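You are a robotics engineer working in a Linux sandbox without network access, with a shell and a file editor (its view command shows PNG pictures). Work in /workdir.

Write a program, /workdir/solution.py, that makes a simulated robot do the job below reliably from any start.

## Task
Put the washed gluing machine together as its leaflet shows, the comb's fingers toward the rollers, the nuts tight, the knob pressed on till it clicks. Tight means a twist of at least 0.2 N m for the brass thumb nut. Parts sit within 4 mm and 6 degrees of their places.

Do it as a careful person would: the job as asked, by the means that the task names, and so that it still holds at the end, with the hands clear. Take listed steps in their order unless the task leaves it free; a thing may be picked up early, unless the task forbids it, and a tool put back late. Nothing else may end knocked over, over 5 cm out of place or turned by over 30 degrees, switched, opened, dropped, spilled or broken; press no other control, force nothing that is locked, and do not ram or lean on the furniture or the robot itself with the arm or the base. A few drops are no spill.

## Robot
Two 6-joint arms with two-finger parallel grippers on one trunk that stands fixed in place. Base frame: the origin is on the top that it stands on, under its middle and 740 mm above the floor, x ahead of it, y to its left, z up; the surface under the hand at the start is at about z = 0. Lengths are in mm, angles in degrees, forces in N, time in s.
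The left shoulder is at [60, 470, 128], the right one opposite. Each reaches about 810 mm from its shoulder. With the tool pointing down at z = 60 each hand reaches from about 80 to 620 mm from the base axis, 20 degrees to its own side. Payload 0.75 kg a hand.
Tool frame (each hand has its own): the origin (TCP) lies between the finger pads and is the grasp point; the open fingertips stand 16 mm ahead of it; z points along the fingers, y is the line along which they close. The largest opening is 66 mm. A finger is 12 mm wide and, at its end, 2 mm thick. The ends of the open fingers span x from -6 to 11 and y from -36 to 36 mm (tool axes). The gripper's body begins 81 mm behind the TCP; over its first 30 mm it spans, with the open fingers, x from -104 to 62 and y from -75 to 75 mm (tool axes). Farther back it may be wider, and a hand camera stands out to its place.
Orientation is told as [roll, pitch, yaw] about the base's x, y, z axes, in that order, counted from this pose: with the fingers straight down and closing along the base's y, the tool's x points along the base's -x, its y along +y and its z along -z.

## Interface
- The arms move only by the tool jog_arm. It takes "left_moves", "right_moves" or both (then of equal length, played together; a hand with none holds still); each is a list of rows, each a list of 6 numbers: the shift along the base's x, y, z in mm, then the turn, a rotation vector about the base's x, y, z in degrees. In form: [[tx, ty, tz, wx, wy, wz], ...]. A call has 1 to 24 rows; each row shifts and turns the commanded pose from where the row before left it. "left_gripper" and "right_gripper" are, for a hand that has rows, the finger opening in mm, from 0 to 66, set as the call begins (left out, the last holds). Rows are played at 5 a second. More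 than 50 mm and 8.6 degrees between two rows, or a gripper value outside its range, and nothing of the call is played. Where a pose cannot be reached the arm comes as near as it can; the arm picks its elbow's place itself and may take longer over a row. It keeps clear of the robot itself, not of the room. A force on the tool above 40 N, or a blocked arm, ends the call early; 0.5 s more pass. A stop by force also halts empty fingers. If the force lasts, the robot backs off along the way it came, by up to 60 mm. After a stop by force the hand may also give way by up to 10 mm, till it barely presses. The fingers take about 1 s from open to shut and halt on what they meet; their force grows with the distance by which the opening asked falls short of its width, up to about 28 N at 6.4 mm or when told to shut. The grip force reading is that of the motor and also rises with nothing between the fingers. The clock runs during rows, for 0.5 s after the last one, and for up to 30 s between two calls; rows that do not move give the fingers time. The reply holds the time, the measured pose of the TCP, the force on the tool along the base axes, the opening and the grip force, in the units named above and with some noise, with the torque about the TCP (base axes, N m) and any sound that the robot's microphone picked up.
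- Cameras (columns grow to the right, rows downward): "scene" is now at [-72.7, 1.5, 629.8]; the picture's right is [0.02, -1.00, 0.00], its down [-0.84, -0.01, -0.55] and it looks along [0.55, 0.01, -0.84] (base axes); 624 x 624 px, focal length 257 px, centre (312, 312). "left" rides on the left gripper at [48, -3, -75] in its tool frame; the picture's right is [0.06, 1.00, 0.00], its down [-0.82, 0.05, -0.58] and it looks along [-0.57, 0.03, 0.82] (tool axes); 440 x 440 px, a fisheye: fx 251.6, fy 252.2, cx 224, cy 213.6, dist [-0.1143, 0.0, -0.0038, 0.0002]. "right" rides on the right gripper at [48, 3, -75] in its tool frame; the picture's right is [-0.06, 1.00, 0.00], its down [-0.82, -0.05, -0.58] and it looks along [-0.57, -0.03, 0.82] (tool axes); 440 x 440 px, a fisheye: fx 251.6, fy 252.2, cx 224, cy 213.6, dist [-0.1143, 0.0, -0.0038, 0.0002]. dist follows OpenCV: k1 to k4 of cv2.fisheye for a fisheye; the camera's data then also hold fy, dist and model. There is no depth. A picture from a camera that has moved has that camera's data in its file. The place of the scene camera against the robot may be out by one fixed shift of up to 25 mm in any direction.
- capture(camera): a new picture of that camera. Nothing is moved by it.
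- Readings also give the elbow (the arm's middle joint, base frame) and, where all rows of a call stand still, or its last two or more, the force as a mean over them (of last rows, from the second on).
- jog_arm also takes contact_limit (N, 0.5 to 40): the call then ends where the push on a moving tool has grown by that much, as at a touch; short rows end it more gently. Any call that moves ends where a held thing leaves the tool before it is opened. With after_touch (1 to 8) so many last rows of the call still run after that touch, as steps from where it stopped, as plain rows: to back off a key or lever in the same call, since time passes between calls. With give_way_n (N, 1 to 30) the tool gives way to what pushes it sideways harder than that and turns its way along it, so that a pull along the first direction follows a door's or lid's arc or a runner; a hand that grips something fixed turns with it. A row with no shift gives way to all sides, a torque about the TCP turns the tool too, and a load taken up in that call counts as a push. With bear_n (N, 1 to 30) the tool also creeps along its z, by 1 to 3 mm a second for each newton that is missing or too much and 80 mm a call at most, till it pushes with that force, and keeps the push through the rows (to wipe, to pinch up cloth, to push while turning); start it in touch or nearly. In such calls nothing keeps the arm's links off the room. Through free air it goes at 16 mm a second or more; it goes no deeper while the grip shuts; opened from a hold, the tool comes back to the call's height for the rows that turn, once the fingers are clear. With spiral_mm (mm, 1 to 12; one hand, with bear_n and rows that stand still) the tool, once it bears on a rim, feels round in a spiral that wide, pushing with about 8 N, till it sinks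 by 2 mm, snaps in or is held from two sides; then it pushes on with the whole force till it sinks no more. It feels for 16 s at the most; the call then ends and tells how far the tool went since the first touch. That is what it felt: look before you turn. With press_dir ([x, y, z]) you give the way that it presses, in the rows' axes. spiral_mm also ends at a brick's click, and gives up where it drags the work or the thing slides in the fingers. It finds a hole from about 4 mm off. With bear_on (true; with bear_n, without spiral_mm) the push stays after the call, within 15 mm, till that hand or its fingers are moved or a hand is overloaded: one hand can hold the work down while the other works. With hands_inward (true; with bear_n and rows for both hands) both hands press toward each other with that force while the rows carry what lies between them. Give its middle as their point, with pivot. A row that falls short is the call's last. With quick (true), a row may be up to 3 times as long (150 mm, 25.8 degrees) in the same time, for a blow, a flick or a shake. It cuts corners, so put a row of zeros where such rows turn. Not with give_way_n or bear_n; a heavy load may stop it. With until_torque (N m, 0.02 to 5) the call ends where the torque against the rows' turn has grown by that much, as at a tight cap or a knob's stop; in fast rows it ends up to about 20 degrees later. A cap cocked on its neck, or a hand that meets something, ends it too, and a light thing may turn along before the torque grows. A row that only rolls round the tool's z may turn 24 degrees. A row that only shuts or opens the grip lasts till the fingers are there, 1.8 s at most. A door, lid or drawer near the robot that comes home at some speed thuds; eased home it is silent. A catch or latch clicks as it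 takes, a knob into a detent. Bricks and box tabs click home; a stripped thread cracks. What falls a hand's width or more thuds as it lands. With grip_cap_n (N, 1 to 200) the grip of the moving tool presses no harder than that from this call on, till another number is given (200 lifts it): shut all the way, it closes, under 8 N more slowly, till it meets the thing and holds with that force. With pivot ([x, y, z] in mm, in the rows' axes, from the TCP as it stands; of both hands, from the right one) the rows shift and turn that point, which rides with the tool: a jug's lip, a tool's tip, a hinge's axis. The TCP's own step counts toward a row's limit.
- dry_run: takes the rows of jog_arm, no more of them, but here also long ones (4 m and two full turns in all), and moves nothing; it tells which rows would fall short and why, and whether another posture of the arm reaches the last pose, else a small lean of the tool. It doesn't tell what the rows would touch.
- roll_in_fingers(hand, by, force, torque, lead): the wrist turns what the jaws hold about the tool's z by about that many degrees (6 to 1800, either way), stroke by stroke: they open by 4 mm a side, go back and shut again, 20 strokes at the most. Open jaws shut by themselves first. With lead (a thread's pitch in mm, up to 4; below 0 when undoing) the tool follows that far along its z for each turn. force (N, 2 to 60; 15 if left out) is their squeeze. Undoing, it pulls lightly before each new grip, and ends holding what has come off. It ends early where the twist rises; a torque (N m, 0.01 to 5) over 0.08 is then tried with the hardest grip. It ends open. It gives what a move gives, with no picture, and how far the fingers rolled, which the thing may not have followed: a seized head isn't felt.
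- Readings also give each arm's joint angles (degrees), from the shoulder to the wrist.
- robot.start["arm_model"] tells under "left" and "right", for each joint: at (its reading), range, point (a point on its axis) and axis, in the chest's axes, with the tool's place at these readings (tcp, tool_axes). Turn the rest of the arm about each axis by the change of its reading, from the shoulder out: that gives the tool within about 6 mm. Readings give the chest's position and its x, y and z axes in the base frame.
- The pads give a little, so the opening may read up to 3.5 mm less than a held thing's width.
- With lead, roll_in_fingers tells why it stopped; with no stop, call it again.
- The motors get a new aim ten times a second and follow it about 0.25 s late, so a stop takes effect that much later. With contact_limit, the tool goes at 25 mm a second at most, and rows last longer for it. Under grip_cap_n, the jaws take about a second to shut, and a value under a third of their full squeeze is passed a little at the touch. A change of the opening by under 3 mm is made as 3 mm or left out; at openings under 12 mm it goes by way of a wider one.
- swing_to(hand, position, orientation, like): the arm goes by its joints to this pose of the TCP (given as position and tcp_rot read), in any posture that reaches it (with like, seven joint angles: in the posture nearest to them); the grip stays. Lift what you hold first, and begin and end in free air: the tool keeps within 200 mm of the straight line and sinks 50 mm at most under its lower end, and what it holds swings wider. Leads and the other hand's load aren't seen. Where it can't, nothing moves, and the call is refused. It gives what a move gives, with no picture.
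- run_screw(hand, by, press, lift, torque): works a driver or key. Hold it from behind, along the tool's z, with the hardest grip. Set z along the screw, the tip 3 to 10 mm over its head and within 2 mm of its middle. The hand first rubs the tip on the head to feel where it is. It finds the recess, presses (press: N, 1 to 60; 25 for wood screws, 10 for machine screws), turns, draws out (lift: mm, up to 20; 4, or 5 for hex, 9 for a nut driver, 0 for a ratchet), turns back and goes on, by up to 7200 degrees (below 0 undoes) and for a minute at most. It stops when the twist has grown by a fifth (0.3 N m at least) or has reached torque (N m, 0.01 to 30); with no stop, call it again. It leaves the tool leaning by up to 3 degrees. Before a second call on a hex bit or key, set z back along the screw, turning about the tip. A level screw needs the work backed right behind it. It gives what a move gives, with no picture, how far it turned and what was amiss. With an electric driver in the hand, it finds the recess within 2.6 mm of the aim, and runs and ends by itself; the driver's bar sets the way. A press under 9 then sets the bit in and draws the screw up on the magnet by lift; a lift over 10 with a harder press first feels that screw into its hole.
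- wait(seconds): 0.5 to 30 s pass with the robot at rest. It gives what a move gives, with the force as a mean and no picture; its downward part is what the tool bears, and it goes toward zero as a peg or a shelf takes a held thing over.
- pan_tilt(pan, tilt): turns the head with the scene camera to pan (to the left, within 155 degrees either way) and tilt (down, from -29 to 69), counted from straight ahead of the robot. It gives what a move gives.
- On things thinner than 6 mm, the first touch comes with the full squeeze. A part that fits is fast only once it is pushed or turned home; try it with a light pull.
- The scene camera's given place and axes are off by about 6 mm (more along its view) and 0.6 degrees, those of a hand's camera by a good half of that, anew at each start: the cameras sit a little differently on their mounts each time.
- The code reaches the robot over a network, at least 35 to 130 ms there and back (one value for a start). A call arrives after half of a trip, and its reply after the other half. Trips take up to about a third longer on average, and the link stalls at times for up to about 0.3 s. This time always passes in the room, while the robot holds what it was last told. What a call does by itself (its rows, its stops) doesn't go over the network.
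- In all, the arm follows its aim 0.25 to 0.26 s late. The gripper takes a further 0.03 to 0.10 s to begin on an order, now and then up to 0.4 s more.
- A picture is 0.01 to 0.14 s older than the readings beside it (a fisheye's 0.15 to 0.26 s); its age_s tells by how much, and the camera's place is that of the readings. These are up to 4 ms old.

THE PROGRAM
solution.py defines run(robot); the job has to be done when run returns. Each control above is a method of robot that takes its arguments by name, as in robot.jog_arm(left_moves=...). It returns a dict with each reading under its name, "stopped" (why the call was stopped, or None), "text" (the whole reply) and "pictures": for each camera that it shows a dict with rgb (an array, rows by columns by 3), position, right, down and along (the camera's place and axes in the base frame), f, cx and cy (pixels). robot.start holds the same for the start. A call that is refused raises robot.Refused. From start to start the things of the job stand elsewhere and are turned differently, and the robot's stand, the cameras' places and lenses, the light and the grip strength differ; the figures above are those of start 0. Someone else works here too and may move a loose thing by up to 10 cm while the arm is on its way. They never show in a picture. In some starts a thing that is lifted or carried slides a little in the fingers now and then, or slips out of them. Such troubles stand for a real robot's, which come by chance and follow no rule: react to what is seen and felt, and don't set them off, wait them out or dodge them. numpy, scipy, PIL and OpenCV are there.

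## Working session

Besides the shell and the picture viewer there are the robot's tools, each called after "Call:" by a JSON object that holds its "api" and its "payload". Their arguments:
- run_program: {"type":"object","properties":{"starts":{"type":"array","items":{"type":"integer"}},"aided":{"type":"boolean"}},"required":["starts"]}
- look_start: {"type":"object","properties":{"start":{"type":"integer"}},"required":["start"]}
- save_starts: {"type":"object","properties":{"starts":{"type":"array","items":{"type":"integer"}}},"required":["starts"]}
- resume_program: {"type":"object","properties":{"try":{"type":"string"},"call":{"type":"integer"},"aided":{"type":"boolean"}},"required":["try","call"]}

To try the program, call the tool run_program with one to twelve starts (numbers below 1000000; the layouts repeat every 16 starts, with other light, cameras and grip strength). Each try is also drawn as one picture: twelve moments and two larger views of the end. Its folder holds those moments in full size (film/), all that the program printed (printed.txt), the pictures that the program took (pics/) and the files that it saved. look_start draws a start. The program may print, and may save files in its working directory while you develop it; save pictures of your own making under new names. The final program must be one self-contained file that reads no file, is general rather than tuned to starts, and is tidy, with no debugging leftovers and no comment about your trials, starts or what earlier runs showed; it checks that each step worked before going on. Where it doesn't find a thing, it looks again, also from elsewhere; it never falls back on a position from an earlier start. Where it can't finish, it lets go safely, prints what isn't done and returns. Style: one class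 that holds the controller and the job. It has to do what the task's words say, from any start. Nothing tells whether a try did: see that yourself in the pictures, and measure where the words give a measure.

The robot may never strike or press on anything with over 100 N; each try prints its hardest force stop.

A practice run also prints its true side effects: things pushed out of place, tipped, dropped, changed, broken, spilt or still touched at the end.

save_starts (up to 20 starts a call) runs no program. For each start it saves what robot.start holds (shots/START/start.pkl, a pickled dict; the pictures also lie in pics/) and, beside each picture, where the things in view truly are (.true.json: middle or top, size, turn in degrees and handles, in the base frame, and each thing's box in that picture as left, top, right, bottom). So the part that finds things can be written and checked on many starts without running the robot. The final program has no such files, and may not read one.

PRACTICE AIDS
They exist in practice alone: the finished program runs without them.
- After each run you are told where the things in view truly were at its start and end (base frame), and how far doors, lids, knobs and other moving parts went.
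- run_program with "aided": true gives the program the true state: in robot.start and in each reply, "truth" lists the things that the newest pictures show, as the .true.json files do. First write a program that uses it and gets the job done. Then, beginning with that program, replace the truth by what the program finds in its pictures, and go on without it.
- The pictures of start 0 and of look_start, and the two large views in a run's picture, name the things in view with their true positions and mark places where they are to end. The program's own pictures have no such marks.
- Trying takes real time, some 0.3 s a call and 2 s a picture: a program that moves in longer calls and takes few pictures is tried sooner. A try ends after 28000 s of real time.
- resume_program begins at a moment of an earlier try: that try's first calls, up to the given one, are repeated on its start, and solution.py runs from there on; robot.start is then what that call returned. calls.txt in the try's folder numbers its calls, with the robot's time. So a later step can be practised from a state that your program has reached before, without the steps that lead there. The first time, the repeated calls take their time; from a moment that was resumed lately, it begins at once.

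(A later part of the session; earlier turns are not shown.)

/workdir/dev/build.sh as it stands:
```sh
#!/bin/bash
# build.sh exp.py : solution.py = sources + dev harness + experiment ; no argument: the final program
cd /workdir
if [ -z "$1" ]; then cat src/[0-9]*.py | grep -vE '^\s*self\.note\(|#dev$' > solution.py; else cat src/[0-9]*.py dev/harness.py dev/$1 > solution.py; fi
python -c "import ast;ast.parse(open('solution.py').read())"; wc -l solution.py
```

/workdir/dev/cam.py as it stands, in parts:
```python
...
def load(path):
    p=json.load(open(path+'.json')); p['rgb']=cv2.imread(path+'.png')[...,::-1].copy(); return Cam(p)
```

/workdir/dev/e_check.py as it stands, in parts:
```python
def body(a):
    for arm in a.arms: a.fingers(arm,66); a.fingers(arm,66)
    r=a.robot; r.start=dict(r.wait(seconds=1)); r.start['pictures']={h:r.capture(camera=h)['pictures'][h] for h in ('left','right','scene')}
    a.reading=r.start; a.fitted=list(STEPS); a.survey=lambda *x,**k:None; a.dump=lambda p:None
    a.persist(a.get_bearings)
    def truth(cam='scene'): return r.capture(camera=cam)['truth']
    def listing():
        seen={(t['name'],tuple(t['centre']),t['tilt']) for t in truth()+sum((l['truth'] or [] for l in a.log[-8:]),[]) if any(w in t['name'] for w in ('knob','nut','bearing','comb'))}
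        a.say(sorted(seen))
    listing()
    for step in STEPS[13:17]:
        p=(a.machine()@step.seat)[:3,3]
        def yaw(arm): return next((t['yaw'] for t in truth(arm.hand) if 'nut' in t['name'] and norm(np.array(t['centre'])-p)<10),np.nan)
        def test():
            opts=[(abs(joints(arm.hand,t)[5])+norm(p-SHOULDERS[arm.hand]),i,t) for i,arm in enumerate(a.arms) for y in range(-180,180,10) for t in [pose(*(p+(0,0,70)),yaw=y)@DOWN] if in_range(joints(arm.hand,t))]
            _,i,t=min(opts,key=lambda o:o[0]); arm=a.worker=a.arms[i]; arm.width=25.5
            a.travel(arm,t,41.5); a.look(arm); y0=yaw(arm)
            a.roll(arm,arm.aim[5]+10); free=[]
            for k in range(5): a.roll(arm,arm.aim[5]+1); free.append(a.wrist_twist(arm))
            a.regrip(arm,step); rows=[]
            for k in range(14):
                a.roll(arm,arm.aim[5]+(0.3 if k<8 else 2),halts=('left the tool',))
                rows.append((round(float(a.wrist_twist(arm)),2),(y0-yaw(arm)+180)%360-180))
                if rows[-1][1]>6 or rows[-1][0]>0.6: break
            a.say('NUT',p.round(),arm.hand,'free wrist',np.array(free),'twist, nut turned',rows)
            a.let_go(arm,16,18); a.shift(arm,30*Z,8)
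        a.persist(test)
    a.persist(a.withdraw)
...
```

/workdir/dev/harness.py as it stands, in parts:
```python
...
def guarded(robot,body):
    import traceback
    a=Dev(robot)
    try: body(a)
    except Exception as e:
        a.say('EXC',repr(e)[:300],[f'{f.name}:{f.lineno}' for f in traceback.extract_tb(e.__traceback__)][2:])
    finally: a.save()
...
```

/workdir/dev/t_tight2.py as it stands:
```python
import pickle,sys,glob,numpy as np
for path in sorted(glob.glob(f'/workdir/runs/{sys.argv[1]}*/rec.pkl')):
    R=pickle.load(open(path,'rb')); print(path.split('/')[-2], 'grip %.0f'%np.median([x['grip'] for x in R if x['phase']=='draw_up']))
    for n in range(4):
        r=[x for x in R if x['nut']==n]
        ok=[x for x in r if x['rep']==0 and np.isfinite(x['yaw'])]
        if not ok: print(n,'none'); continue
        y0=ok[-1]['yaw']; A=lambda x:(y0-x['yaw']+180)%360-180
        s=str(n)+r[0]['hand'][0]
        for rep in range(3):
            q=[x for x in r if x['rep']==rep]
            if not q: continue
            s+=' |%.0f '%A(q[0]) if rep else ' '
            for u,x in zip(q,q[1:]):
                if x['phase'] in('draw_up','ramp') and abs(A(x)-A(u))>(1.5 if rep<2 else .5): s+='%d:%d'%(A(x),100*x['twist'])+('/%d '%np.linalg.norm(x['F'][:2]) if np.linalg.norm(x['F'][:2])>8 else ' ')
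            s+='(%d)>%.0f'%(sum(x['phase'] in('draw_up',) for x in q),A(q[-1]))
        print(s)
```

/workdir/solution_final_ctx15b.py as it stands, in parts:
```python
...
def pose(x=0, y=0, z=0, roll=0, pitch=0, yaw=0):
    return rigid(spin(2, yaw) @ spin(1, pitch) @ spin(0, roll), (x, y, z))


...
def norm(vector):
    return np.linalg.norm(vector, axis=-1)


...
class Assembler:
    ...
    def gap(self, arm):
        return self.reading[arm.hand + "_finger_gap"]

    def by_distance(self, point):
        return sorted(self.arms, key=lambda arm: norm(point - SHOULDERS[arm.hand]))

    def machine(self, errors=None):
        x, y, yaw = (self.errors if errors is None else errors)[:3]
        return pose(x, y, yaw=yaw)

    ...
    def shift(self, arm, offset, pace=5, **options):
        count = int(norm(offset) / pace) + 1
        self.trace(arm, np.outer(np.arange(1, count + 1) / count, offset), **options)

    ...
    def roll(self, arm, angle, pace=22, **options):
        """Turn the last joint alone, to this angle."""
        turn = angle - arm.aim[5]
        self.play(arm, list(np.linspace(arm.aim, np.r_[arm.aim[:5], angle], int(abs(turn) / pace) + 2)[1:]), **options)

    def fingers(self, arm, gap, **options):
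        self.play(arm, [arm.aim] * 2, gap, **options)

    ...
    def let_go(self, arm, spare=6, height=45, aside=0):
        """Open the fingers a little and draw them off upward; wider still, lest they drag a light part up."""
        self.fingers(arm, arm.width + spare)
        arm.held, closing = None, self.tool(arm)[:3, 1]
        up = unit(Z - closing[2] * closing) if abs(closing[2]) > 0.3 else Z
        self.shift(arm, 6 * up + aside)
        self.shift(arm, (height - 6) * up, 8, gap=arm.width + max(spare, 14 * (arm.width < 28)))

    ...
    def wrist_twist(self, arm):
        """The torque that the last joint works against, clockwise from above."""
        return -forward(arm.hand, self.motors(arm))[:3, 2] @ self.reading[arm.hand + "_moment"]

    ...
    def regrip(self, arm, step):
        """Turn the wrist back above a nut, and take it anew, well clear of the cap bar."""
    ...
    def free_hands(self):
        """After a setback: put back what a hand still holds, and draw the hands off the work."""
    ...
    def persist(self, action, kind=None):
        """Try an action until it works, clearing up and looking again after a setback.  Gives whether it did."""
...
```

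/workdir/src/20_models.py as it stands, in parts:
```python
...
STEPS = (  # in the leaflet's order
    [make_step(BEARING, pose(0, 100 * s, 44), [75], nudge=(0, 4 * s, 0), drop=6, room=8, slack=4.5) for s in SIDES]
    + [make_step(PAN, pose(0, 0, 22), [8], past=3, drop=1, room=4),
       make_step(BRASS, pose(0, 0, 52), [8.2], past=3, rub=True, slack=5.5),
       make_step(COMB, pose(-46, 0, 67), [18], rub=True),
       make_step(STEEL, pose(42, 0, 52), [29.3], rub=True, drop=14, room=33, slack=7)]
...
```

View /tmp/b.png

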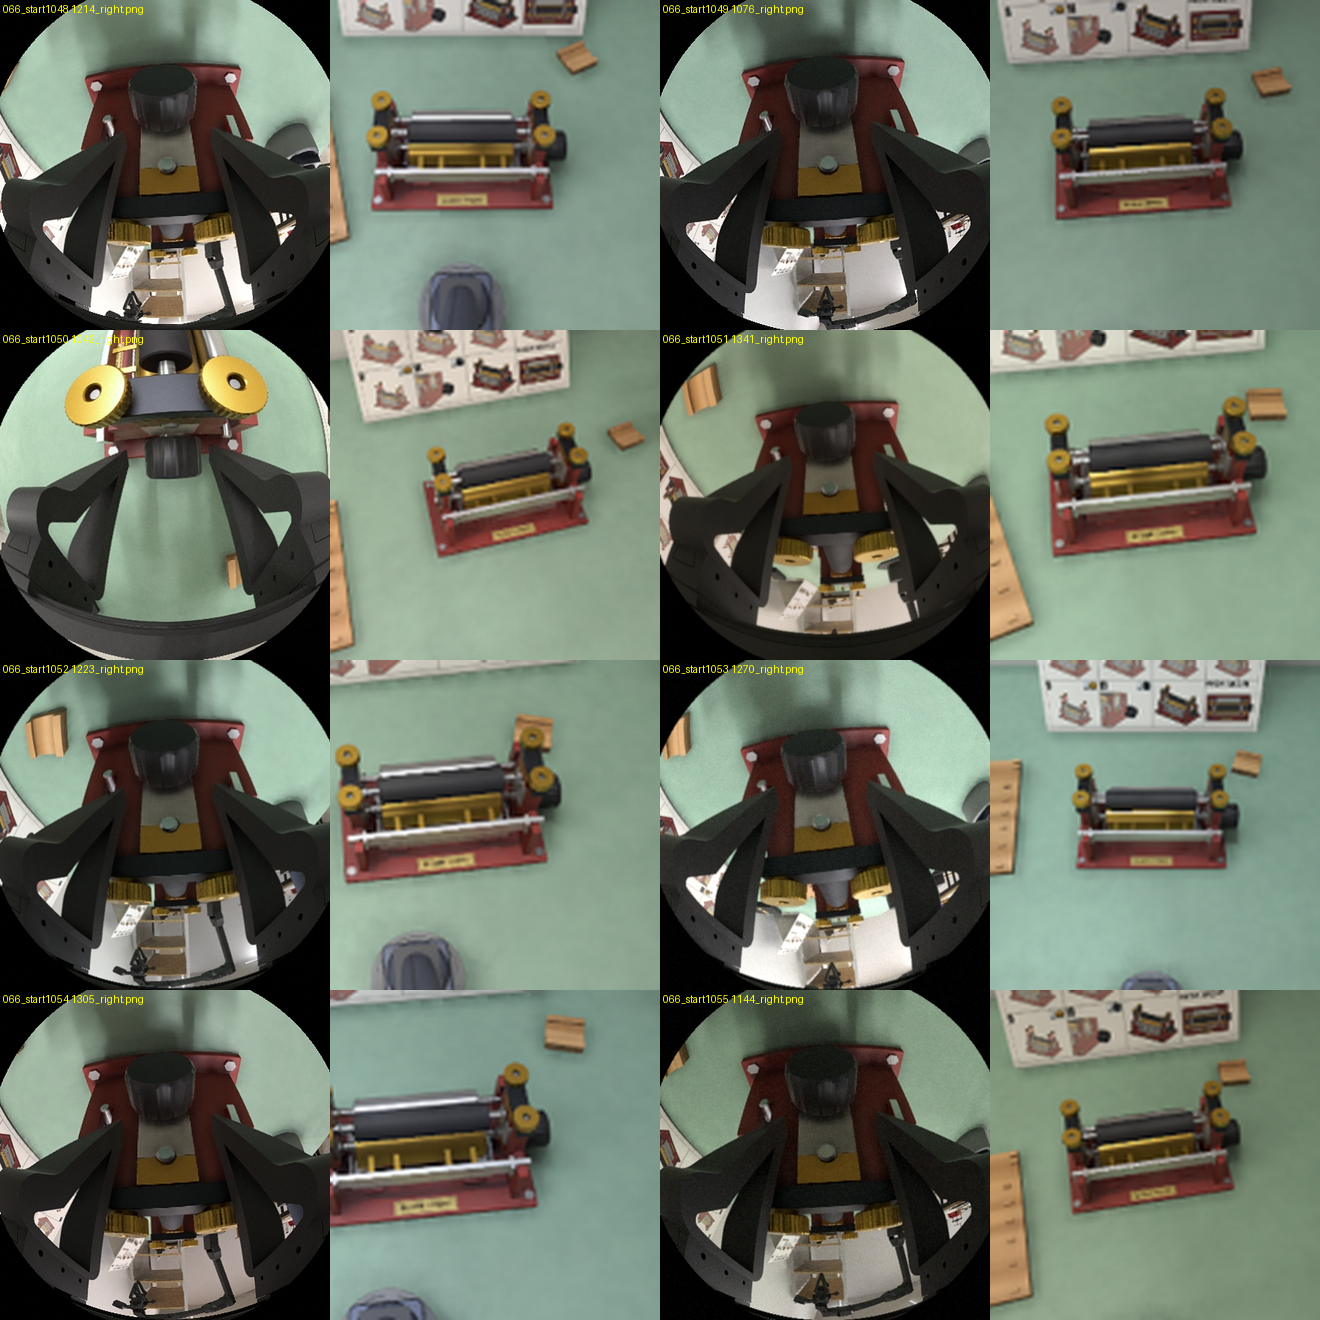

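View /tmp/a.png

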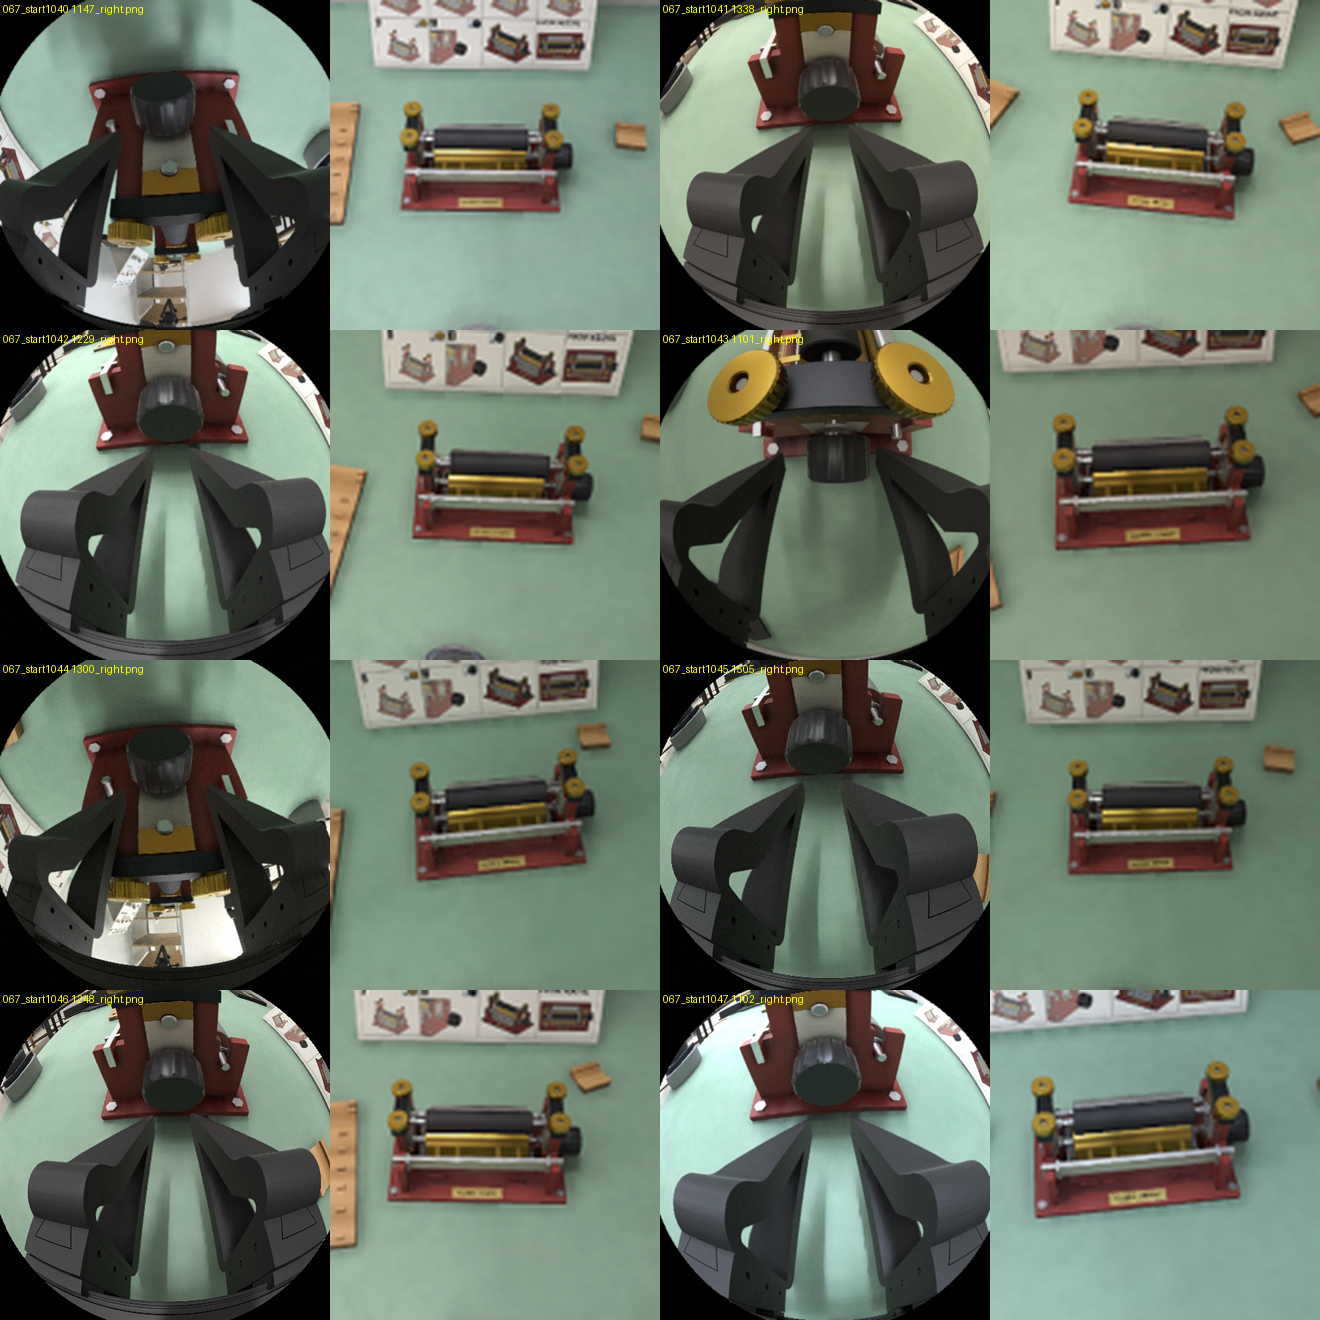

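```bash
cd /workdir/dev; sed -i 's/for k in range(14):/for k in range(22):/; s/(0.3 if k<8 else 2)/1.5/' e_check.py; ./build.sh e_check.py; tail -1 ../runs/067_start1045/calls.txt
```

```text
2324 solution.py
1448 2442.1 s jog_arm
```

Call:
{"api": "resume_program", "payload": {"try": "067_start1045", "call": 1448, "aided": true}}

```text
start 1045: the program ran to its end; ended at 2663 s after 250 calls; force stops 0; side effects: none; picture: runs/068_start1045/film.png
truly, at the start (base frame, mm): glue pan middle [474.0, 17.0, 14.0], turned -94.0 degrees; bronze half bearing middle [491.0, -535.0, 8.0], turned 41.0 degrees; white spacer block middle [269.0, -450.0, 21.0], turned -48.0 degrees; bronze half bearing middle [306.0, -320.0, 8.0], turned -71.0 degrees; black cap bar middle [444.0, -149.0, 6.0], turned 46.0 degrees; bronze half bearing middle [256.0, -213.0, 8.0], turned -90.0 degrees; white spacer block middle [217.0, -95.0, 21.0], turned -174.0 degrees; bronze half bearing middle [149.0, -363.0, 8.0], turned -96.0 degrees; black cap bar middle [381.0, -390.0, 6.0], turned 122.0 degrees; brass glue roller middle [180.0, 287.0, 38.0], turned 175.0 degrees; rubber feed roller middle [250.0, 288.0, 28.0], turned 175.0 degrees; steel metering roller middle [310.0, 282.0, 27.0], turned 175.0 degrees; pick-off comb middle [452.0, 310.0, 19.0], turned 18.0 degrees; brass thumb nut middle [369.0, -519.0, 7.0], turned -155.0 degrees; brass thumb nut middle [127.0, -86.0, 7.0], turned 8.0 degrees; brass thumb nut middle [229.0, -255.0, 7.0], turned -76.0 degrees
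truly, at the end (base frame, mm): glue pan middle [301.0, -51.0, 22.0], turned -90.0 degrees; white spacer block middle [300.0, 50.0, 73.0], turned 90.0 degrees; bronze half bearing middle [300.0, 50.0, 102.0], turned 91.0 degrees; black cap bar middle [300.0, -150.0, 117.0], turned -90.0 degrees; bronze half bearing middle [300.0, 50.0, 44.0], turned -90.0 degrees; white spacer block middle [300.0, -150.0, 73.0], turned 90.0 degrees; bronze half bearing middle [300.0, -150.0, 102.0], turned -90.0 degrees; black cap bar middle [300.0, 50.0, 117.0], turned -90.0 degrees; brass glue roller middle [299.0, -56.0, 52.0], turned 180.0 degrees; rubber feed roller middle [300.0, -50.0, 94.0], turned 180.0 degrees; steel metering roller middle [342.0, -51.0, 52.0], turned -180.0 degrees; pick-off comb middle [262.0, -51.0, 67.0], turned -90.0 degrees; brass thumb nut middle [325.0, -150.0, 130.0], turned -124.0 degrees; brass thumb nut middle [325.0, 50.0, 130.0], turned -25.0 degrees; brass thumb nut middle [275.0, -150.0, 130.0], turned -62.0 degrees; brass thumb nut middle [275.0, 50.0, 130.0], turned -14.0 degrees
[29 2493s cpu7] bras:0 rubb:0 stee:0 pan:0 comb:0 knob:0 cap :0 spac:0 bear:0 nut:0 [302.00 -52.00]
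[30 2493s cpu7] [('brass thumb nut', (275.0, -150.0, 130.0), 0), ('brass thumb nut', (275.0, 50.0, 130.0), 0), ('brass thumb nut', (325.0, -150.0, 130.0), 0), ('brass thumb nut', (325.0, 50.0, 130.0), 0), ('bronze half bearing', (300.0, -150.0, 44.0), 0), ('bronze half bearing', (300.0, -150.0, 102.0), 180), ('bronze half bearing', (300.0, 50.0, 44.0), 0), ('bronze half bearing', (300.0, 50.0, 102.0), 180), ('pick-off comb', (262.0, -51.0, 67.0), 0)]
[76 2526s cpu8] NUT [327.00  48.00 130.00] left free wrist [0.05 0.04 0.03 0.05 0.08] twist, nut turned [(0.2, 0.0), (0.21, 2.0), (0.2, 3.0), (0.22, 4.0), (0.21, 4.0), (0.22, 4.0), (0.16, 4.0), (0.11, 4.0), (0.12, 4.0), (0.24, 4.0), (0.25, 5.0), (0.22, 5.0), (0.23, 6.0), (0.24, 7.0)]
[111 2559s cpu9] NUT [282.00  46.00 130.00] left free wrist [0.06 0.04 0.06 0.06 0.04] twist, nut turned [(0.26, 1.0), (0.25, 2.0), (0.25, 3.0), (0.26, 5.0), (0.24, 6.0), (0.3, 8.0)]
[178 2606s cpu11] NUT [ 330.00 -155.00  130.00] right free wrist [0.07 0.07 0.10 0.06 0.05] twist, nut turned [(0.32, 0.0), (0.3, 0.0), (0.25, 0.0), (0.25, 0.0), (0.25, 1.0), (0.25, 1.0), (0.18, 1.0), (0.22, 1.0), (0.15, 1.0), (0.17, 1.0), (0.17, 1.0), (0.15, 1.0), (0.2, 1.0), (0.24, 1.0), (0.37, 1.0), (0.35, 1.0), (0.39, 1.0), (0.37, 2.0), (0.33, 2.0), (0.33, 2.0), (0.35, 2.0), (0.31, 2.0)]
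[244 2651s cpu12] NUT [ 279.00 -154.00  130.00] right free wrist [0.03 0.06 0.06 0.06 0.05] twist, nut turned [(0.25, 0.0), (0.35, 0.0), (0.33, 0.0), (0.29, 0.0), (0.31, 0.0), (0.25, 0.0), (0.28, 1.0), (0.25, 1.0), (0.21, 1.0), (0.19, 1.0), (0.18, 1.0), (0.13, 1.0), (0.03, 1.0), (0.15, 1.0), (0.17, 1.0), (0.18, 1.0), (0.29, 1.0), (0.3, 1.0), (0.32, 1.0), (0.4, 1.0), (0.41, 2.0), (0.3, 2.0)]
```

```bash
cd /workdir; dev/build.sh; md5sum solution.py solution_final_ctx15b.py runs/067_start1045/solution.py
```

```text
2172 solution.py
ddd70f6211e3e2b7eeaa24297a7114d5  solution.py
ddd70f6211e3e2b7eeaa24297a7114d5  solution_final_ctx15b.py
ddd70f6211e3e2b7eeaa24297a7114d5  runs/067_start1045/solution.py
```

```bash
cd /workdir/dev; python t_tight2.py 062 | cut -c1-230; python - <<'E'
import glob,os,json
for r in sorted(glob.glob('/workdir/runs/06[67]_*')):
    c=[l.split()[3] for l in open(r+'/calls.txt') if l[0].isdigit() and len(l.split())>3]
    idx=[i for i,x in enumerate(c) if x=='capture']
    g=[b-a for a,b in zip(idx,idx[1:])]
    print(r[-4:],' '.join(str(x) if x>=9 else '.' for x in g[len(g)//2:]).replace('. ','').replace(' 10 10',' ~'))
E
```

```text
062_start1009 grip 26
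0 none
1l (13)>0 |0 (16)>1 |1 2:40 3:30 (0)>3
2r (23)>0 |0 3:29 7:41 (3)>8 |8 9:41 10:29 (0)>10
3r (18)>0 |0 (29)>3 |3 4:41 (0)>4
062_start1010 grip 33
0l (22)>0 |0 6:36 (5)>7 |7 8:24 9:43 10:49 11:48 12:39 (0)>12
1l (3)>0 |0 (13)>2 |2 3:39 (0)>3
2 none
3r (2)>0 |0 (5)>1 |1 2:39 3:18 (0)>3
062_start1012 grip 29
0l 0:42 (22)>0 |0 4:21 7:32 (18)>12 |12 13:42 14:39 15:33 (0)>15
1l -15:12 -11:17 -8:26 -5:32 -3:38 0:42 (16)>0 |0 (21)>2 |2 3:43 4:27 (0)>4
2 none
3r (24)>0 |0 (26)>1 |1 2:37 3:25 (0)>3
062_start1014 grip 33
0l (2)>0 |0 2:22 6:36 8:36 (6)>8 |8 9:41 10:45 11:47 12:38 (0)>12
1l -1:38 (11)>0 |0 (7)>2 |2 3:36 (0)>3
2 none
3r -24:20 -16:11 -11:21 -6:28 -3:36 0:42 (10)>0 |0 (12)>1 |1 2:50 3:45 4:38 (0)>4
062_start1017 grip 33
0 none
1l (3)>0 |0 (3)>0 |0 1:41 2:49 3:23/9 (0)>3
2r -12:8 -8:21 -3:34 0:43 (4)>0 |0 2:16 6:28 9:34 12:42 (5)>12 |12 13:39 15:47 16:52 17:53 18:53 (0)>19
3r -14:14 -10:28 -6:31 -3:39 0:42 (5)>0 |0 2:48 (2)>3 |3 4:38 5:26 (0)>5
062_start1021 grip 33
0l -11:13 -8:26 -5:31 -2:38 0:43 (5)>0 |0 5:18 9:32 11:31 14:45 (8)>14 |14 15:45 16:32 (0)>16
1 none
2r -13:10 -9:16 -6:19 -3:35 0:43 (5)>0 |0 4:24 7:24 9:28 11:37 13:37 16:6/11 (14)>17 |17 18:35 19:51 (0)>19
3r (3)>0 |0 (6)>0 |0 1:23 2:46 3:40 (0)>3
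062_start215 grip 24
0l -1:42 (7)>0 |0 4:27 8:34 11:35 (18)>13 |13 14:40 15:40 16:34 (0)>16
1l (18)>0 |0 (17)>2 |2 3:39 (0)>3
2 none
3r (25)>0 |0 2:49 (2)>2 |2 3:28 4:36 (0)>4
062_start264 grip 24
0l -8:26 -4:34 (27)>0 |0 4:23 8:32 10:32 (20)>13 |13 14:30 (0)>14
1 none
2r -3:30 0:39 (5)>0 |0 4:20 9:22 (19)>14 |14 15:33 (0)>15
3r (30)>0 |0 2:49 6:56 (10)>6 |6 7:29 8:29 (0)>8
062_start75 grip 25
0l (14)>0 |-1 1:16 6:34 (41)>11 |11 12:26 (0)>12
1 none
2r (28)>0 |0 4:28 6:30 9:39 (27)>11 |11 12:26 (0)>12
3r 0:57/9 (6)>0 |0 (17)>2 |2 3:16 (0)>3
1048 11 ~ ~ 10 14 ~ ~ ~ 13 19 14 11 10 11 11 ~ 14 12 11 13 11 12 11 15 13 17 14 .
1049 10 ~ 10 11 10 18 ~ ~ ~ 14 14 14 ~ 10 12 ~ 17 ~ ~ ~ 16 14 13 .
1050 10 ~ 10 11 10 15 ~ ~ ~ 16 15 13 11 10 11 ~ 10 13 ~ ~ 11 10 15 15 15 .
1051 10 ~ ~ 10 14 10 12 ~ ~ 19 17 25 15 22 23 14 ~ ~ ~ 20 24 14 ~ 11 ~ 11 20 19 20 17 18 .
1052 10 11 11 ~ 10 14 10 11 10 11 11 10 11 13 16 17 11 ~ ~ 10 14 ~ ~ 11 11 15 14 22 13 .
1053 11 ~ 10 11 10 12 14 10 11 12 12 ~ 13 16 13 12 11 ~ 11 10 20 18 ~ ~ 10 11 18 16 14 .
1054 10 11 ~ ~ 11 23 16 ~ ~ ~ 18 17 18 24 17 ~ ~ 10 11 13 20 24 16 ~ ~ 10 11 17 16 24 21 .
1055 12 11 10 11 11 12 15 10 11 ~ 13 11 15 15 13 13 10 11 13 10 11 20 14 11 11 10 11 12 10 18 13 13 15 .
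1040 10 ~ 10 11 10 13 11 10 11 ~ 10 14 15 22 13 ~ ~ ~ 13 ~ ~ 11 10 11 15 16 17 17 14 .
1041 10 11 11 10 11 11 14 22 22 17 10 12 12 ~ 10 18 13 24 13 23 17 13 11 ~ ~ 10 25 15 11 ~ ~ 10 18 17 19 15 23 18 .
1042 10 11 10 11 10 12 15 11 10 11 ~ 10 13 19 15 15 19 14 12 ~ 10 12 11 18 17 11 ~ ~ 10 11 19 14 22 13 21 16 .
1043 10 ~ 10 11 10 17 ~ 11 ~ 10 15 14 16 ~ ~ ~ 15 ~ 13 ~ 10 13 15 17 .
1044 10 ~ 13 10 11 13 15 ~ 10 11 12 13 13 17 17 ~ 11 11 10 13 19 13 ~ ~ 10 14 14 16 .
1045 10 ~ ~ 10 11 18 14 ~ ~ ~ 15 22 22 18 25 16 22 22 22 18 11 ~ 11 10 11 25 19 15 ~ ~ ~ 13 21 19 20 17 20 21 21 21 16 .
1046 10 10 12 10 11 10 17 12 10 12 ~ 10 22 18 20 24 18 ~ 11 13 ~ 16 19 ~ 12 ~ 10 17 18 18 18 .
1047 10 11 11 ~ 10 17 11 11 ~ ~ 16 17 13 ~ 11 ~ 10 14 11 ~ ~ 10 12 14 16 13 .
```

```bash
cd /workdir/dev; cat > e_t3.py <<'E'
def begin(a):
    for arm in a.arms: a.fingers(arm,66); a.fingers(arm,66)
    r=a.robot; r.start=dict(r.wait(seconds=1)); r.start['pictures']={h:r.capture(camera=h)['pictures'][h] for h in ('left','right','scene')}
    a.reading=r.start; a.fitted=list(STEPS); a.survey=lambda *x,**k:None; a.dump=lambda p:None
    a.persist(a.get_bearings)
def body(a):
    begin(a); H=dict(halts=('left the tool',))
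    for n,plan in eval(open('/workdir/dev/plan.txt').read()):
        step=STEPS[13+n]; step.seated=True; p=(a.machine()@step.seat)[:3,3]
        arm=a.worker=a.by_distance(p)[0]; arm.width=25.5
        def yaw(): return next((t['yaw'] for t in a.reading.get('truth') or [] if 'nut' in t['name'] and norm(np.array(t['centre'])-p)<12),np.nan)
        y0=None
        for size,pace,count,off in plan:
            seat=step.seat.copy()
            try:
                step.seat=pose(*off)@seat
                a.regrip(arm,step); rows=[]
                if y0 is None: y0=yaw()
                for k in range(count+1):
                    if k: a.roll(arm,arm.aim[5]+size,pace,**H)
                    F=a.reading[arm.hand+'_contact_force']
                    rows.append('%.0f:%.0f/%.0f,%.0f/%.1f'%((y0-yaw()+180)%360-180,100*a.wrist_twist(arm),norm(F[:2]),F[2],a.gap(arm))+(str(a.reading['heard']) if a.reading.get('heard') else ''))
                    if norm(F)>25 or a.gap(arm)<22: break
                print(n,(size,pace,count,off),'grip',a.reading[arm.hand+'_grasp_force'],*rows,flush=True)
                a.let_go(arm,16,18)
            except Setback as e: print(n,e); a.free_hands()
            finally: step.seat=seat
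        a.shift(arm,30*Z,8)
def run(robot): guarded(robot,body)
E
echo "[(0,[(5,22,15,(0,0,0)),(5,22,15,(0,0,0)),(43,22,4,(0,0,0)),(43,22,4,(0,0,0))]),(1,[(43,22,4,(0,0,0)),(5,22,15,(0,0,0)),(43,22,4,(0,0,0))]),(2,[(43,22,4,(0,0,0)),(5,22,10,(0,0,0))])]" > plan.txt; ./build.sh e_t3.py; cat > t_tmp.py <<'E'
import pickle,glob,numpy as np
for run in ('062_start75','062_start264'):
    R=pickle.load(open(f'/workdir/runs/{run}/rec.pkl','rb'))
    for n in (0,):
        r=[x for x in R if x['nut']==n]; y0=[x for x in r if x['rep']==0][-1]['yaw']; s=''
        for u,x in zip(r,r[1:]):
            if x['phase'] in('draw_up','ramp'):
                if u['phase']!=x['phase']: s+='\n%s n%d rep%d '%(run,n,x['rep'])
                s+='%.0f:%.0f/%.0f,%.0f/%.1f '%((y0-x['yaw']+180)%360-180,100*x['twist'],np.linalg.norm(x['F'][:2]),x['F'][2],x['gap'])
        print(s)
E
python t_tmp.py
```

```text
2324 solution.py

062_start75 n0 rep0 -2:34/1,-0/24.5 -2:36/6,-2/24.7 -1:29/5,-2/24.7 -1:21/8,-3/24.1 -1:28/7,1/23.8 -1:41/9,1/23.9 -1:18/14,-1/23.0 -1:16/17,-1/22.3 -1:25/19,-2/21.4 
062_start75 n0 rep0 -1:22/2,0/25.0 -1:14/2,2/24.7 -1:20/6,7/24.5 -1:45/4,0/24.5 -1:35/6,4/24.7 
062_start75 n0 rep1 1:16/4,8/25.0 1:17/1,3/24.7 1:17/2,2/24.5 2:29/4,7/24.5 6:34/5,5/24.5 7:32/5,6/24.8 7:32/4,2/25.0 7:25/5,4/25.0 7:14/6,7/24.8 7:20/5,7/24.5 7:36/5,1/24.5 8:38/7,6/24.8 8:30/5,3/25.0 8:24/7,2/25.0 8:17/8,6/24.8 
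062_start75 n0 rep1 8:33/1,1/24.8 8:26/4,7/25.0 8:17/3,5/24.8 8:13/4,3/24.7 8:26/4,5/24.3 9:36/5,2/24.5 9:36/7,5/24.7 9:29/7,6/24.8 9:16/6,3/24.5 10:27/7,6/24.1 10:32/6,3/24.1 10:1/7,6/22.7 10:6/7,7/21.8 
062_start75 n0 rep1 10:37/1,2/24.8 10:27/1,2/25.0 10:20/4,7/25.0 10:19/4,4/24.7 10:18/6,6/24.5 10:33/2,1/24.5 11:31/5,8/24.8 11:31/4,4/25.0 11:23/5,6/25.0 11:17/5,2/24.8 11:24/4,2/24.7 11:35/5,7/24.7 11:36/6,2/24.8 
062_start75 n0 rep2 11:26/1,1/25.0 11:26/1,1/25.0 11:23/4,2/24.8 11:15/1,5/24.8 11:18/4,2/24.8 11:-5/1,5/24.5 11:18/1,2/24.5 11:21/1,2/24.3 11:26/1,3/24.3 12:27/1,2/24.3 12:32/2,2/24.5 12:39/3,2/24.5 12:36/5,3/24.5 12:33/6,3/24.7 

062_start264 n0 rep0 -8:26/1,-0/25.0 -8:6/2,-2/24.6 -7:23/2,0/24.4 -6:26/2,-0/24.2 -4:35/1,-0/24.4 -3:30/1,1/24.5 -2:31/6,0/24.5 -2:22/6,-3/24.0 -2:32/7,4/23.8 -2:37/9,1/23.9 -2:14/11,-0/23.0 -2:23/12,4/21.8 
062_start264 n0 rep0 -2:21/2,2/24.8 -2:19/2,2/24.4 -2:27/3,7/24.4 -1:39/2,1/24.5 0:27/4,6/24.8 0:8/3,3/24.7 0:16/5,7/24.2 0:31/5,6/24.1 0:-5/6,5/23.0 0:4/6,4/21.8 
062_start264 n0 rep0 0:18/2,6/25.0 0:15/2,3/24.7 0:24/3,4/24.5 0:38/3,4/24.6 0:32/3,4/25.0 
062_start264 n0 rep1 4:24/1,2/25.0 5:19/1,1/25.0 5:-0/3,6/24.5 5:23/3,6/24.4 8:33/2,1/24.2 10:33/4,5/24.5 10:32/3,7/24.7 11:9/3,7/24.7 11:14/4,7/24.1 11:26/4,6/23.9 11:14/8,2/23.8 11:3/4,6/22.1 11:12/3,5/21.4 
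062_start264 n0 rep1 11:30/0,2/24.8 12:26/2,2/25.0 12:17/2,7/25.0 12:19/3,2/24.8 12:17/3,6/24.5 12:34/3,6/24.4 13:36/3,4/24.6 
062_start264 n0 rep2 13:25/1,2/25.0 13:23/1,1/25.0 13:22/2,2/25.0 13:25/3,2/25.0 13:6/2,3/24.6 13:13/3,3/24.4 13:14/2,6/24.4 13:21/1,2/24.2 13:24/2,3/24.2 13:26/4,4/24.2 14:31/1,7/24.4 14:36/3,3/24.4 14:37/2,3/24.4 14:35/4,4/24.6 
```

Call:
{"api": "resume_program", "payload": {"try": "067_start1045", "call": 1448, "aided": true}}

```text
start 1045: the program ran to its end; ended at 2677 s after 193 calls; force stops 0; side effects: none; picture: runs/069_start1045/film.png
truly, at the start (base frame, mm): glue pan middle [474.0, 17.0, 14.0], turned -94.0 degrees; bronze half bearing middle [491.0, -535.0, 8.0], turned 41.0 degrees; white spacer block middle [269.0, -450.0, 21.0], turned -48.0 degrees; bronze half bearing middle [306.0, -320.0, 8.0], turned -71.0 degrees; black cap bar middle [444.0, -149.0, 6.0], turned 46.0 degrees; bronze half bearing middle [256.0, -213.0, 8.0], turned -90.0 degrees; white spacer block middle [217.0, -95.0, 21.0], turned -174.0 degrees; bronze half bearing middle [149.0, -363.0, 8.0], turned -96.0 degrees; black cap bar middle [381.0, -390.0, 6.0], turned 122.0 degrees; brass glue roller middle [180.0, 287.0, 38.0], turned 175.0 degrees; rubber feed roller middle [250.0, 288.0, 28.0], turned 175.0 degrees; steel metering roller middle [310.0, 282.0, 27.0], turned 175.0 degrees; pick-off comb middle [452.0, 310.0, 19.0], turned 18.0 degrees; brass thumb nut middle [369.0, -519.0, 7.0], turned -155.0 degrees; brass thumb nut middle [127.0, -86.0, 7.0], turned 8.0 degrees; brass thumb nut middle [229.0, -255.0, 7.0], turned -76.0 degrees
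truly, at the end (base frame, mm): glue pan middle [301.0, -51.0, 22.0], turned -90.0 degrees; white spacer block middle [300.0, 50.0, 73.0], turned 90.0 degrees; bronze half bearing middle [300.0, 50.0, 102.0], turned 91.0 degrees; black cap bar middle [300.0, -150.0, 117.0], turned -90.0 degrees; bronze half bearing middle [300.0, 50.0, 44.0], turned -90.0 degrees; white spacer block middle [300.0, -150.0, 73.0], turned 90.0 degrees; bronze half bearing middle [300.0, -150.0, 102.0], turned -90.0 degrees; black cap bar middle [300.0, 50.0, 117.0], turned -90.0 degrees; brass glue roller middle [299.0, -56.0, 52.0], turned 180.0 degrees; rubber feed roller middle [300.0, -50.0, 94.0], turned 180.0 degrees; steel metering roller middle [342.0, -51.0, 52.0], turned -180.0 degrees; pick-off comb middle [262.0, -51.0, 67.0], turned -90.0 degrees; brass thumb nut middle [325.0, -150.0, 130.0], turned -125.0 degrees; brass thumb nut middle [325.0, 50.0, 130.0], turned -23.0 degrees; brass thumb nut middle [275.0, -150.0, 130.0], turned -60.0 degrees; brass thumb nut middle [275.0, 50.0, 130.0], turned -8.0 degrees
[29 2493s cpu7] bras:0 rubb:0 stee:0 pan:0 comb:0 knob:0 cap :0 spac:0 bear:0 nut:0 [305.00 -53.00]
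0 (5, 22, 15, (0, 0, 0)) grip 24.2 0:-9/2,2/25.1 0:22/5,1/24.8 0:14/4,2/24.5 0:31/3,1/24.5 0:40/3,1/24.5 0:32/3,4/24.8 0:27/2,5/25.1 1:18/4,4/24.8 1:10/2,2/24.5 1:21/1,1/24.5 1:37/3,7/24.5 1:35/1,6/24.8 1:10/3,7/24.8 1:15/3,5/24.2 1:23/3,7/23.9 1:28/3,7/24.2
0 (5, 22, 15, (0, 0, 0)) grip 23.6 1:-3/2,4/25.1 1:23/2,0/24.8 1:17/4,-0/24.8 1:22/0,2/24.5 2:39/2,0/24.5 2:30/0,4/24.8 2:30/2,0/25.1 2:21/4,3/25.1 2:15/2,2/24.8 2:24/2,1/24.5 2:38/1,1/24.5 3:33/4,5/24.5 3:30/7,6/24.8 3:14/5,6/24.5 3:22/4,5/24.2 3:26/5,6/24.2
0 (43, 22, 4, (0, 0, 0)) grip 23.8 3:-4/2,1/25.1 3:8/6,7/24.8 4:7/2,6/22.6 4:10/20,10/11.2
0 (43, 22, 4, (0, 0, 0)) grip 23.6 4:-5/1,1/25.1 5:22/8,7/24.2 5:12/8,9/13.6
1 (43, 22, 4, (0, 0, 0)) grip 23.7 0:4/1,3/24.5 0:22/3,7/25.1 0:22/5,5/24.8 0:23/10,7/22.3 0:10/22,7/15.8
1 (5, 22, 15, (0, 0, 0)) grip 24.2 0:-4/1,1/24.5 1:35/2,1/24.5 1:33/2,2/24.8 1:26/2,3/25.1 1:18/2,1/24.8 1:13/1,3/24.5 1:26/1,3/24.5 1:41/2,1/24.5 1:34/3,4/24.8 1:25/5,6/24.8 1:14/4,5/24.2 1:26/3,3/24.2 2:23/5,7/23.9 2:-1/5,8/22.6 2:9/3,7/22.0 2:11/4,8/20.8
1 (43, 22, 4, (0, 0, 0)) grip 23.4 2:-3/2,2/24.5 2:28/4,4/25.1 2:13/6,5/24.8 2:33/4,3/24.8 2:27/11,5/21.7
2 (43, 22, 4, (0, 0, 0)) grip 23.5 0:-5/0,2/24.8 1:22/5,4/24.2 2:29/5,6/17.4
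2 (5, 22, 10, (0, 0, 0)) grip 24.1 2:-7/2,3/24.8 2:31/1,2/25.1 2:22/2,3/25.1 2:18/0,2/24.8 2:22/1,4/24.5 2:34/2,4/24.5 2:37/3,1/24.5 3:33/3,6/24.8 3:19/4,6/24.5 3:23/4,5/24.2 3:29/4,6/24.2
```

```bash
cd /workdir/dev; for r in ../runs/058_* ../runs/059_* ../runs/061_*; do echo $r; cut -c1-420 $r/printed.txt | tail -5; done | head -40; python - <<'E'
s=open('e_check.py').read()
s=s.replace("rows.append((round(float(a.wrist_twist(arm)),2),(y0-yaw(arm)+180)%360-180))","F=a.reading[arm.hand+'_contact_force']; rows.append((round(float(a.wrist_twist(arm)),2),(y0-yaw(arm)+180)%360-180,'%.0f,%.0f/%.1f'%(norm(F[:2]),F[2],a.gap(arm))))")
s=s.replace("STEPS[13:17]","STEPS[13:15]")
open('e_check2.py','w').write(s)
E
./build.sh e_check2.py
```

```text
../runs/058_start1018
[30 3088s cpu7] [('brass thumb nut', (275.0, -250.0, 130.0), 0), ('brass thumb nut', (275.0, -50.0, 130.0), 0), ('brass thumb nut', (325.0, -250.0, 130.0), 0), ('brass thumb nut', (325.0, -50.0, 130.0), 0), ('bronze half bearing', (300.0, -250.0, 44.0), 0), ('bronze half bearing', (300.0, -250.0, 102.0), 180), ('bronze half bearing', (300.0, -50.0, 44.0), 0), ('bronze half bearing', (300.0, -50.0, 102.0), 180), ('pic
[77 3125s cpu8] NUT [321.00 -48.00 130.00] right free wrist [0.04 0.03 0.05 0.05 0.04] twist, nut turned [(0.06, 0.0), (0.06, 0.0), (0.14, 0.0), (0.16, 0.0), (0.11, 0.0), (0.14, 0.0), (0.17, 0.0), (0.14, 0.0), (0.15, 0.0), (0.15, 0.0), (0.03, 0.0), (0.14, 0.0), (0.18, 0.0), (0.27, 1.0)]
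[128 3165s cpu8] NUT [272.00 -48.00 130.00] right free wrist [0.05 0.00 0.04 0.05 0.03] twist, nut turned [(0.06, nan), (0.22, nan), (0.2, nan), (0.2, nan), (0.24, nan), (0.15, nan), (0.2, nan), (0.19, nan), (0.15, nan), (0.14, nan), (-0.07, nan), (0.11, nan), (0.2, nan), (0.28, nan)]
[179 3205s cpu9] NUT [ 321.00 -248.00  130.00] right free wrist [0.08 0.04 0.03 0.05 0.08] twist, nut turned [(-0.12, -1.0), (0.01, -1.0), (0.06, -1.0), (-0.02, -1.0), (0.02, -1.0), (0.07, -1.0), (0.09, -1.0), (0.04, -1.0), (0.18, -1.0), (0.22, 0.0), (0.22, 1.0), (0.26, 2.0), (0.31, 4.0), (0.31, 5.0)]
[230 3244s cpu10] NUT [ 271.00 -248.00  130.00] right free wrist [0.03 0.03 0.03 0.04 0.08] twist, nut turned [(0.16, 0.0), (0.12, 0.0), (0.21, 0.0), (0.19, 0.0), (0.19, 0.0), (0.2, 0.0), (0.24, 0.0), (0.14, 0.0), (0.18, 0.0), (0.14, 0.0), (0.09, 0.0), (0.08, 0.0), (0.14, 0.0), (0.1, 0.0)]
../runs/059_start1018
[29 3088s cpu6] bras:0 rubb:0 stee:0 pan:0 comb:0 knob:0 cap :0 spac:0 bear:0 nut:0 [ 295.00 -147.00]
../runs/061_start0
[18 47s cpu8] bras:0 rubb:0 stee:0 pan:0 comb:0 knob:0 cap :0 spac:0 bear:0 nut:0 [301.00  -6.00]
2324 solution.py
```

Call:
{"api": "resume_program", "payload": {"try": "067_start1045", "call": 1448, "aided": true}}

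```text
start 1045: the program ran to its end; ended at 2566 s after 116 calls; force stops 0; side effects: none; picture: runs/070_start1045/film.png
truly, at the start (base frame, mm): glue pan middle [474.0, 17.0, 14.0], turned -94.0 degrees; bronze half bearing middle [491.0, -535.0, 8.0], turned 41.0 degrees; white spacer block middle [269.0, -450.0, 21.0], turned -48.0 degrees; bronze half bearing middle [306.0, -320.0, 8.0], turned -71.0 degrees; black cap bar middle [444.0, -149.0, 6.0], turned 46.0 degrees; bronze half bearing middle [256.0, -213.0, 8.0], turned -90.0 degrees; white spacer block middle [217.0, -95.0, 21.0], turned -174.0 degrees; bronze half bearing middle [149.0, -363.0, 8.0], turned -96.0 degrees; black cap bar middle [381.0, -390.0, 6.0], turned 122.0 degrees; brass glue roller middle [180.0, 287.0, 38.0], turned 175.0 degrees; rubber feed roller middle [250.0, 288.0, 28.0], turned 175.0 degrees; steel metering roller middle [310.0, 282.0, 27.0], turned 175.0 degrees; pick-off comb middle [452.0, 310.0, 19.0], turned 18.0 degrees; brass thumb nut middle [369.0, -519.0, 7.0], turned -155.0 degrees; brass thumb nut middle [127.0, -86.0, 7.0], turned 8.0 degrees; brass thumb nut middle [229.0, -255.0, 7.0], turned -76.0 degrees
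truly, at the end (base frame, mm): glue pan middle [301.0, -51.0, 22.0], turned -90.0 degrees; white spacer block middle [300.0, 50.0, 73.0], turned 90.0 degrees; bronze half bearing middle [300.0, 50.0, 102.0], turned 91.0 degrees; black cap bar middle [300.0, -150.0, 117.0], turned -90.0 degrees; bronze half bearing middle [300.0, 50.0, 44.0], turned -90.0 degrees; white spacer block middle [300.0, -150.0, 73.0], turned 90.0 degrees; bronze half bearing middle [300.0, -150.0, 102.0], turned -90.0 degrees; black cap bar middle [300.0, 50.0, 117.0], turned -90.0 degrees; brass glue roller middle [299.0, -56.0, 52.0], turned 180.0 degrees; rubber feed roller middle [300.0, -50.0, 94.0], turned 180.0 degrees; steel metering roller middle [342.0, -51.0, 52.0], turned -180.0 degrees; pick-off comb middle [262.0, -51.0, 67.0], turned -90.0 degrees; brass thumb nut middle [325.0, -150.0, 130.0], turned -122.0 degrees; brass thumb nut middle [325.0, 50.0, 130.0], turned -25.0 degrees; brass thumb nut middle [275.0, -150.0, 130.0], turned -60.0 degrees; brass thumb nut middle [275.0, 50.0, 130.0], turned -14.0 degrees
[29 2492s cpu7] bras:0 rubb:0 stee:0 pan:0 comb:0 knob:0 cap :0 spac:0 bear:0 nut:0 [302.00 -51.00]
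[30 2492s cpu7] [('brass thumb nut', (275.0, -150.0, 130.0), 0), ('brass thumb nut', (275.0, 50.0, 130.0), 0), ('brass thumb nut', (325.0, -150.0, 130.0), 0), ('brass thumb nut', (325.0, 50.0, 130.0), 0), ('bronze half bearing', (300.0, -150.0, 44.0), 0), ('bronze half bearing', (300.0, -150.0, 102.0), 180), ('bronze half bearing', (300.0, 50.0, 44.0), 0), ('bronze half bearing', (300.0, 50.0, 102.0), 180), ('pick-off comb', (262.0, -51.0, 67.0), 0)]
[76 2524s cpu7] NUT [327.00  49.00 130.00] left free wrist [0.03 0.02 0.08 0.08 0.08] twist, nut turned [(0.18, 0.0, '2,9/25.1'), (0.19, 1.0, '0,8/25.1'), (0.21, 2.0, '0,7/25.1'), (-0.03, 2.0, '2,9/24.8'), (0.09, 2.0, '3,8/24.5'), (0.1, 2.0, '3,7/24.5'), (0.2, 2.0, '4,6/24.5'), (0.24, 2.0, '1,6/24.2'), (0.25, 3.0, '3,6/24.2'), (0.23, 3.0, '2,4/24.2'), (0.24, 4.0, '3,10/24.2'), (0.24, 5.0, '2,4/24.2'), (0.24, 6.0, '2,4/24.2'), (0.26, 7.0, '2,10/24.2')]
[111 2557s cpu8] NUT [282.00  47.00 130.00] left free wrist [ 0.05 -0.00  0.04  0.05  0.07] twist, nut turned [(0.23, 1.0, '2,2/24.5'), (0.23, 2.0, '1,2/24.5'), (0.26, 4.0, '1,2/24.5'), (0.26, 5.0, '1,2/24.5'), (0.25, 6.0, '0,1/24.5'), (0.27, 8.0, '1,2/24.5')]
```

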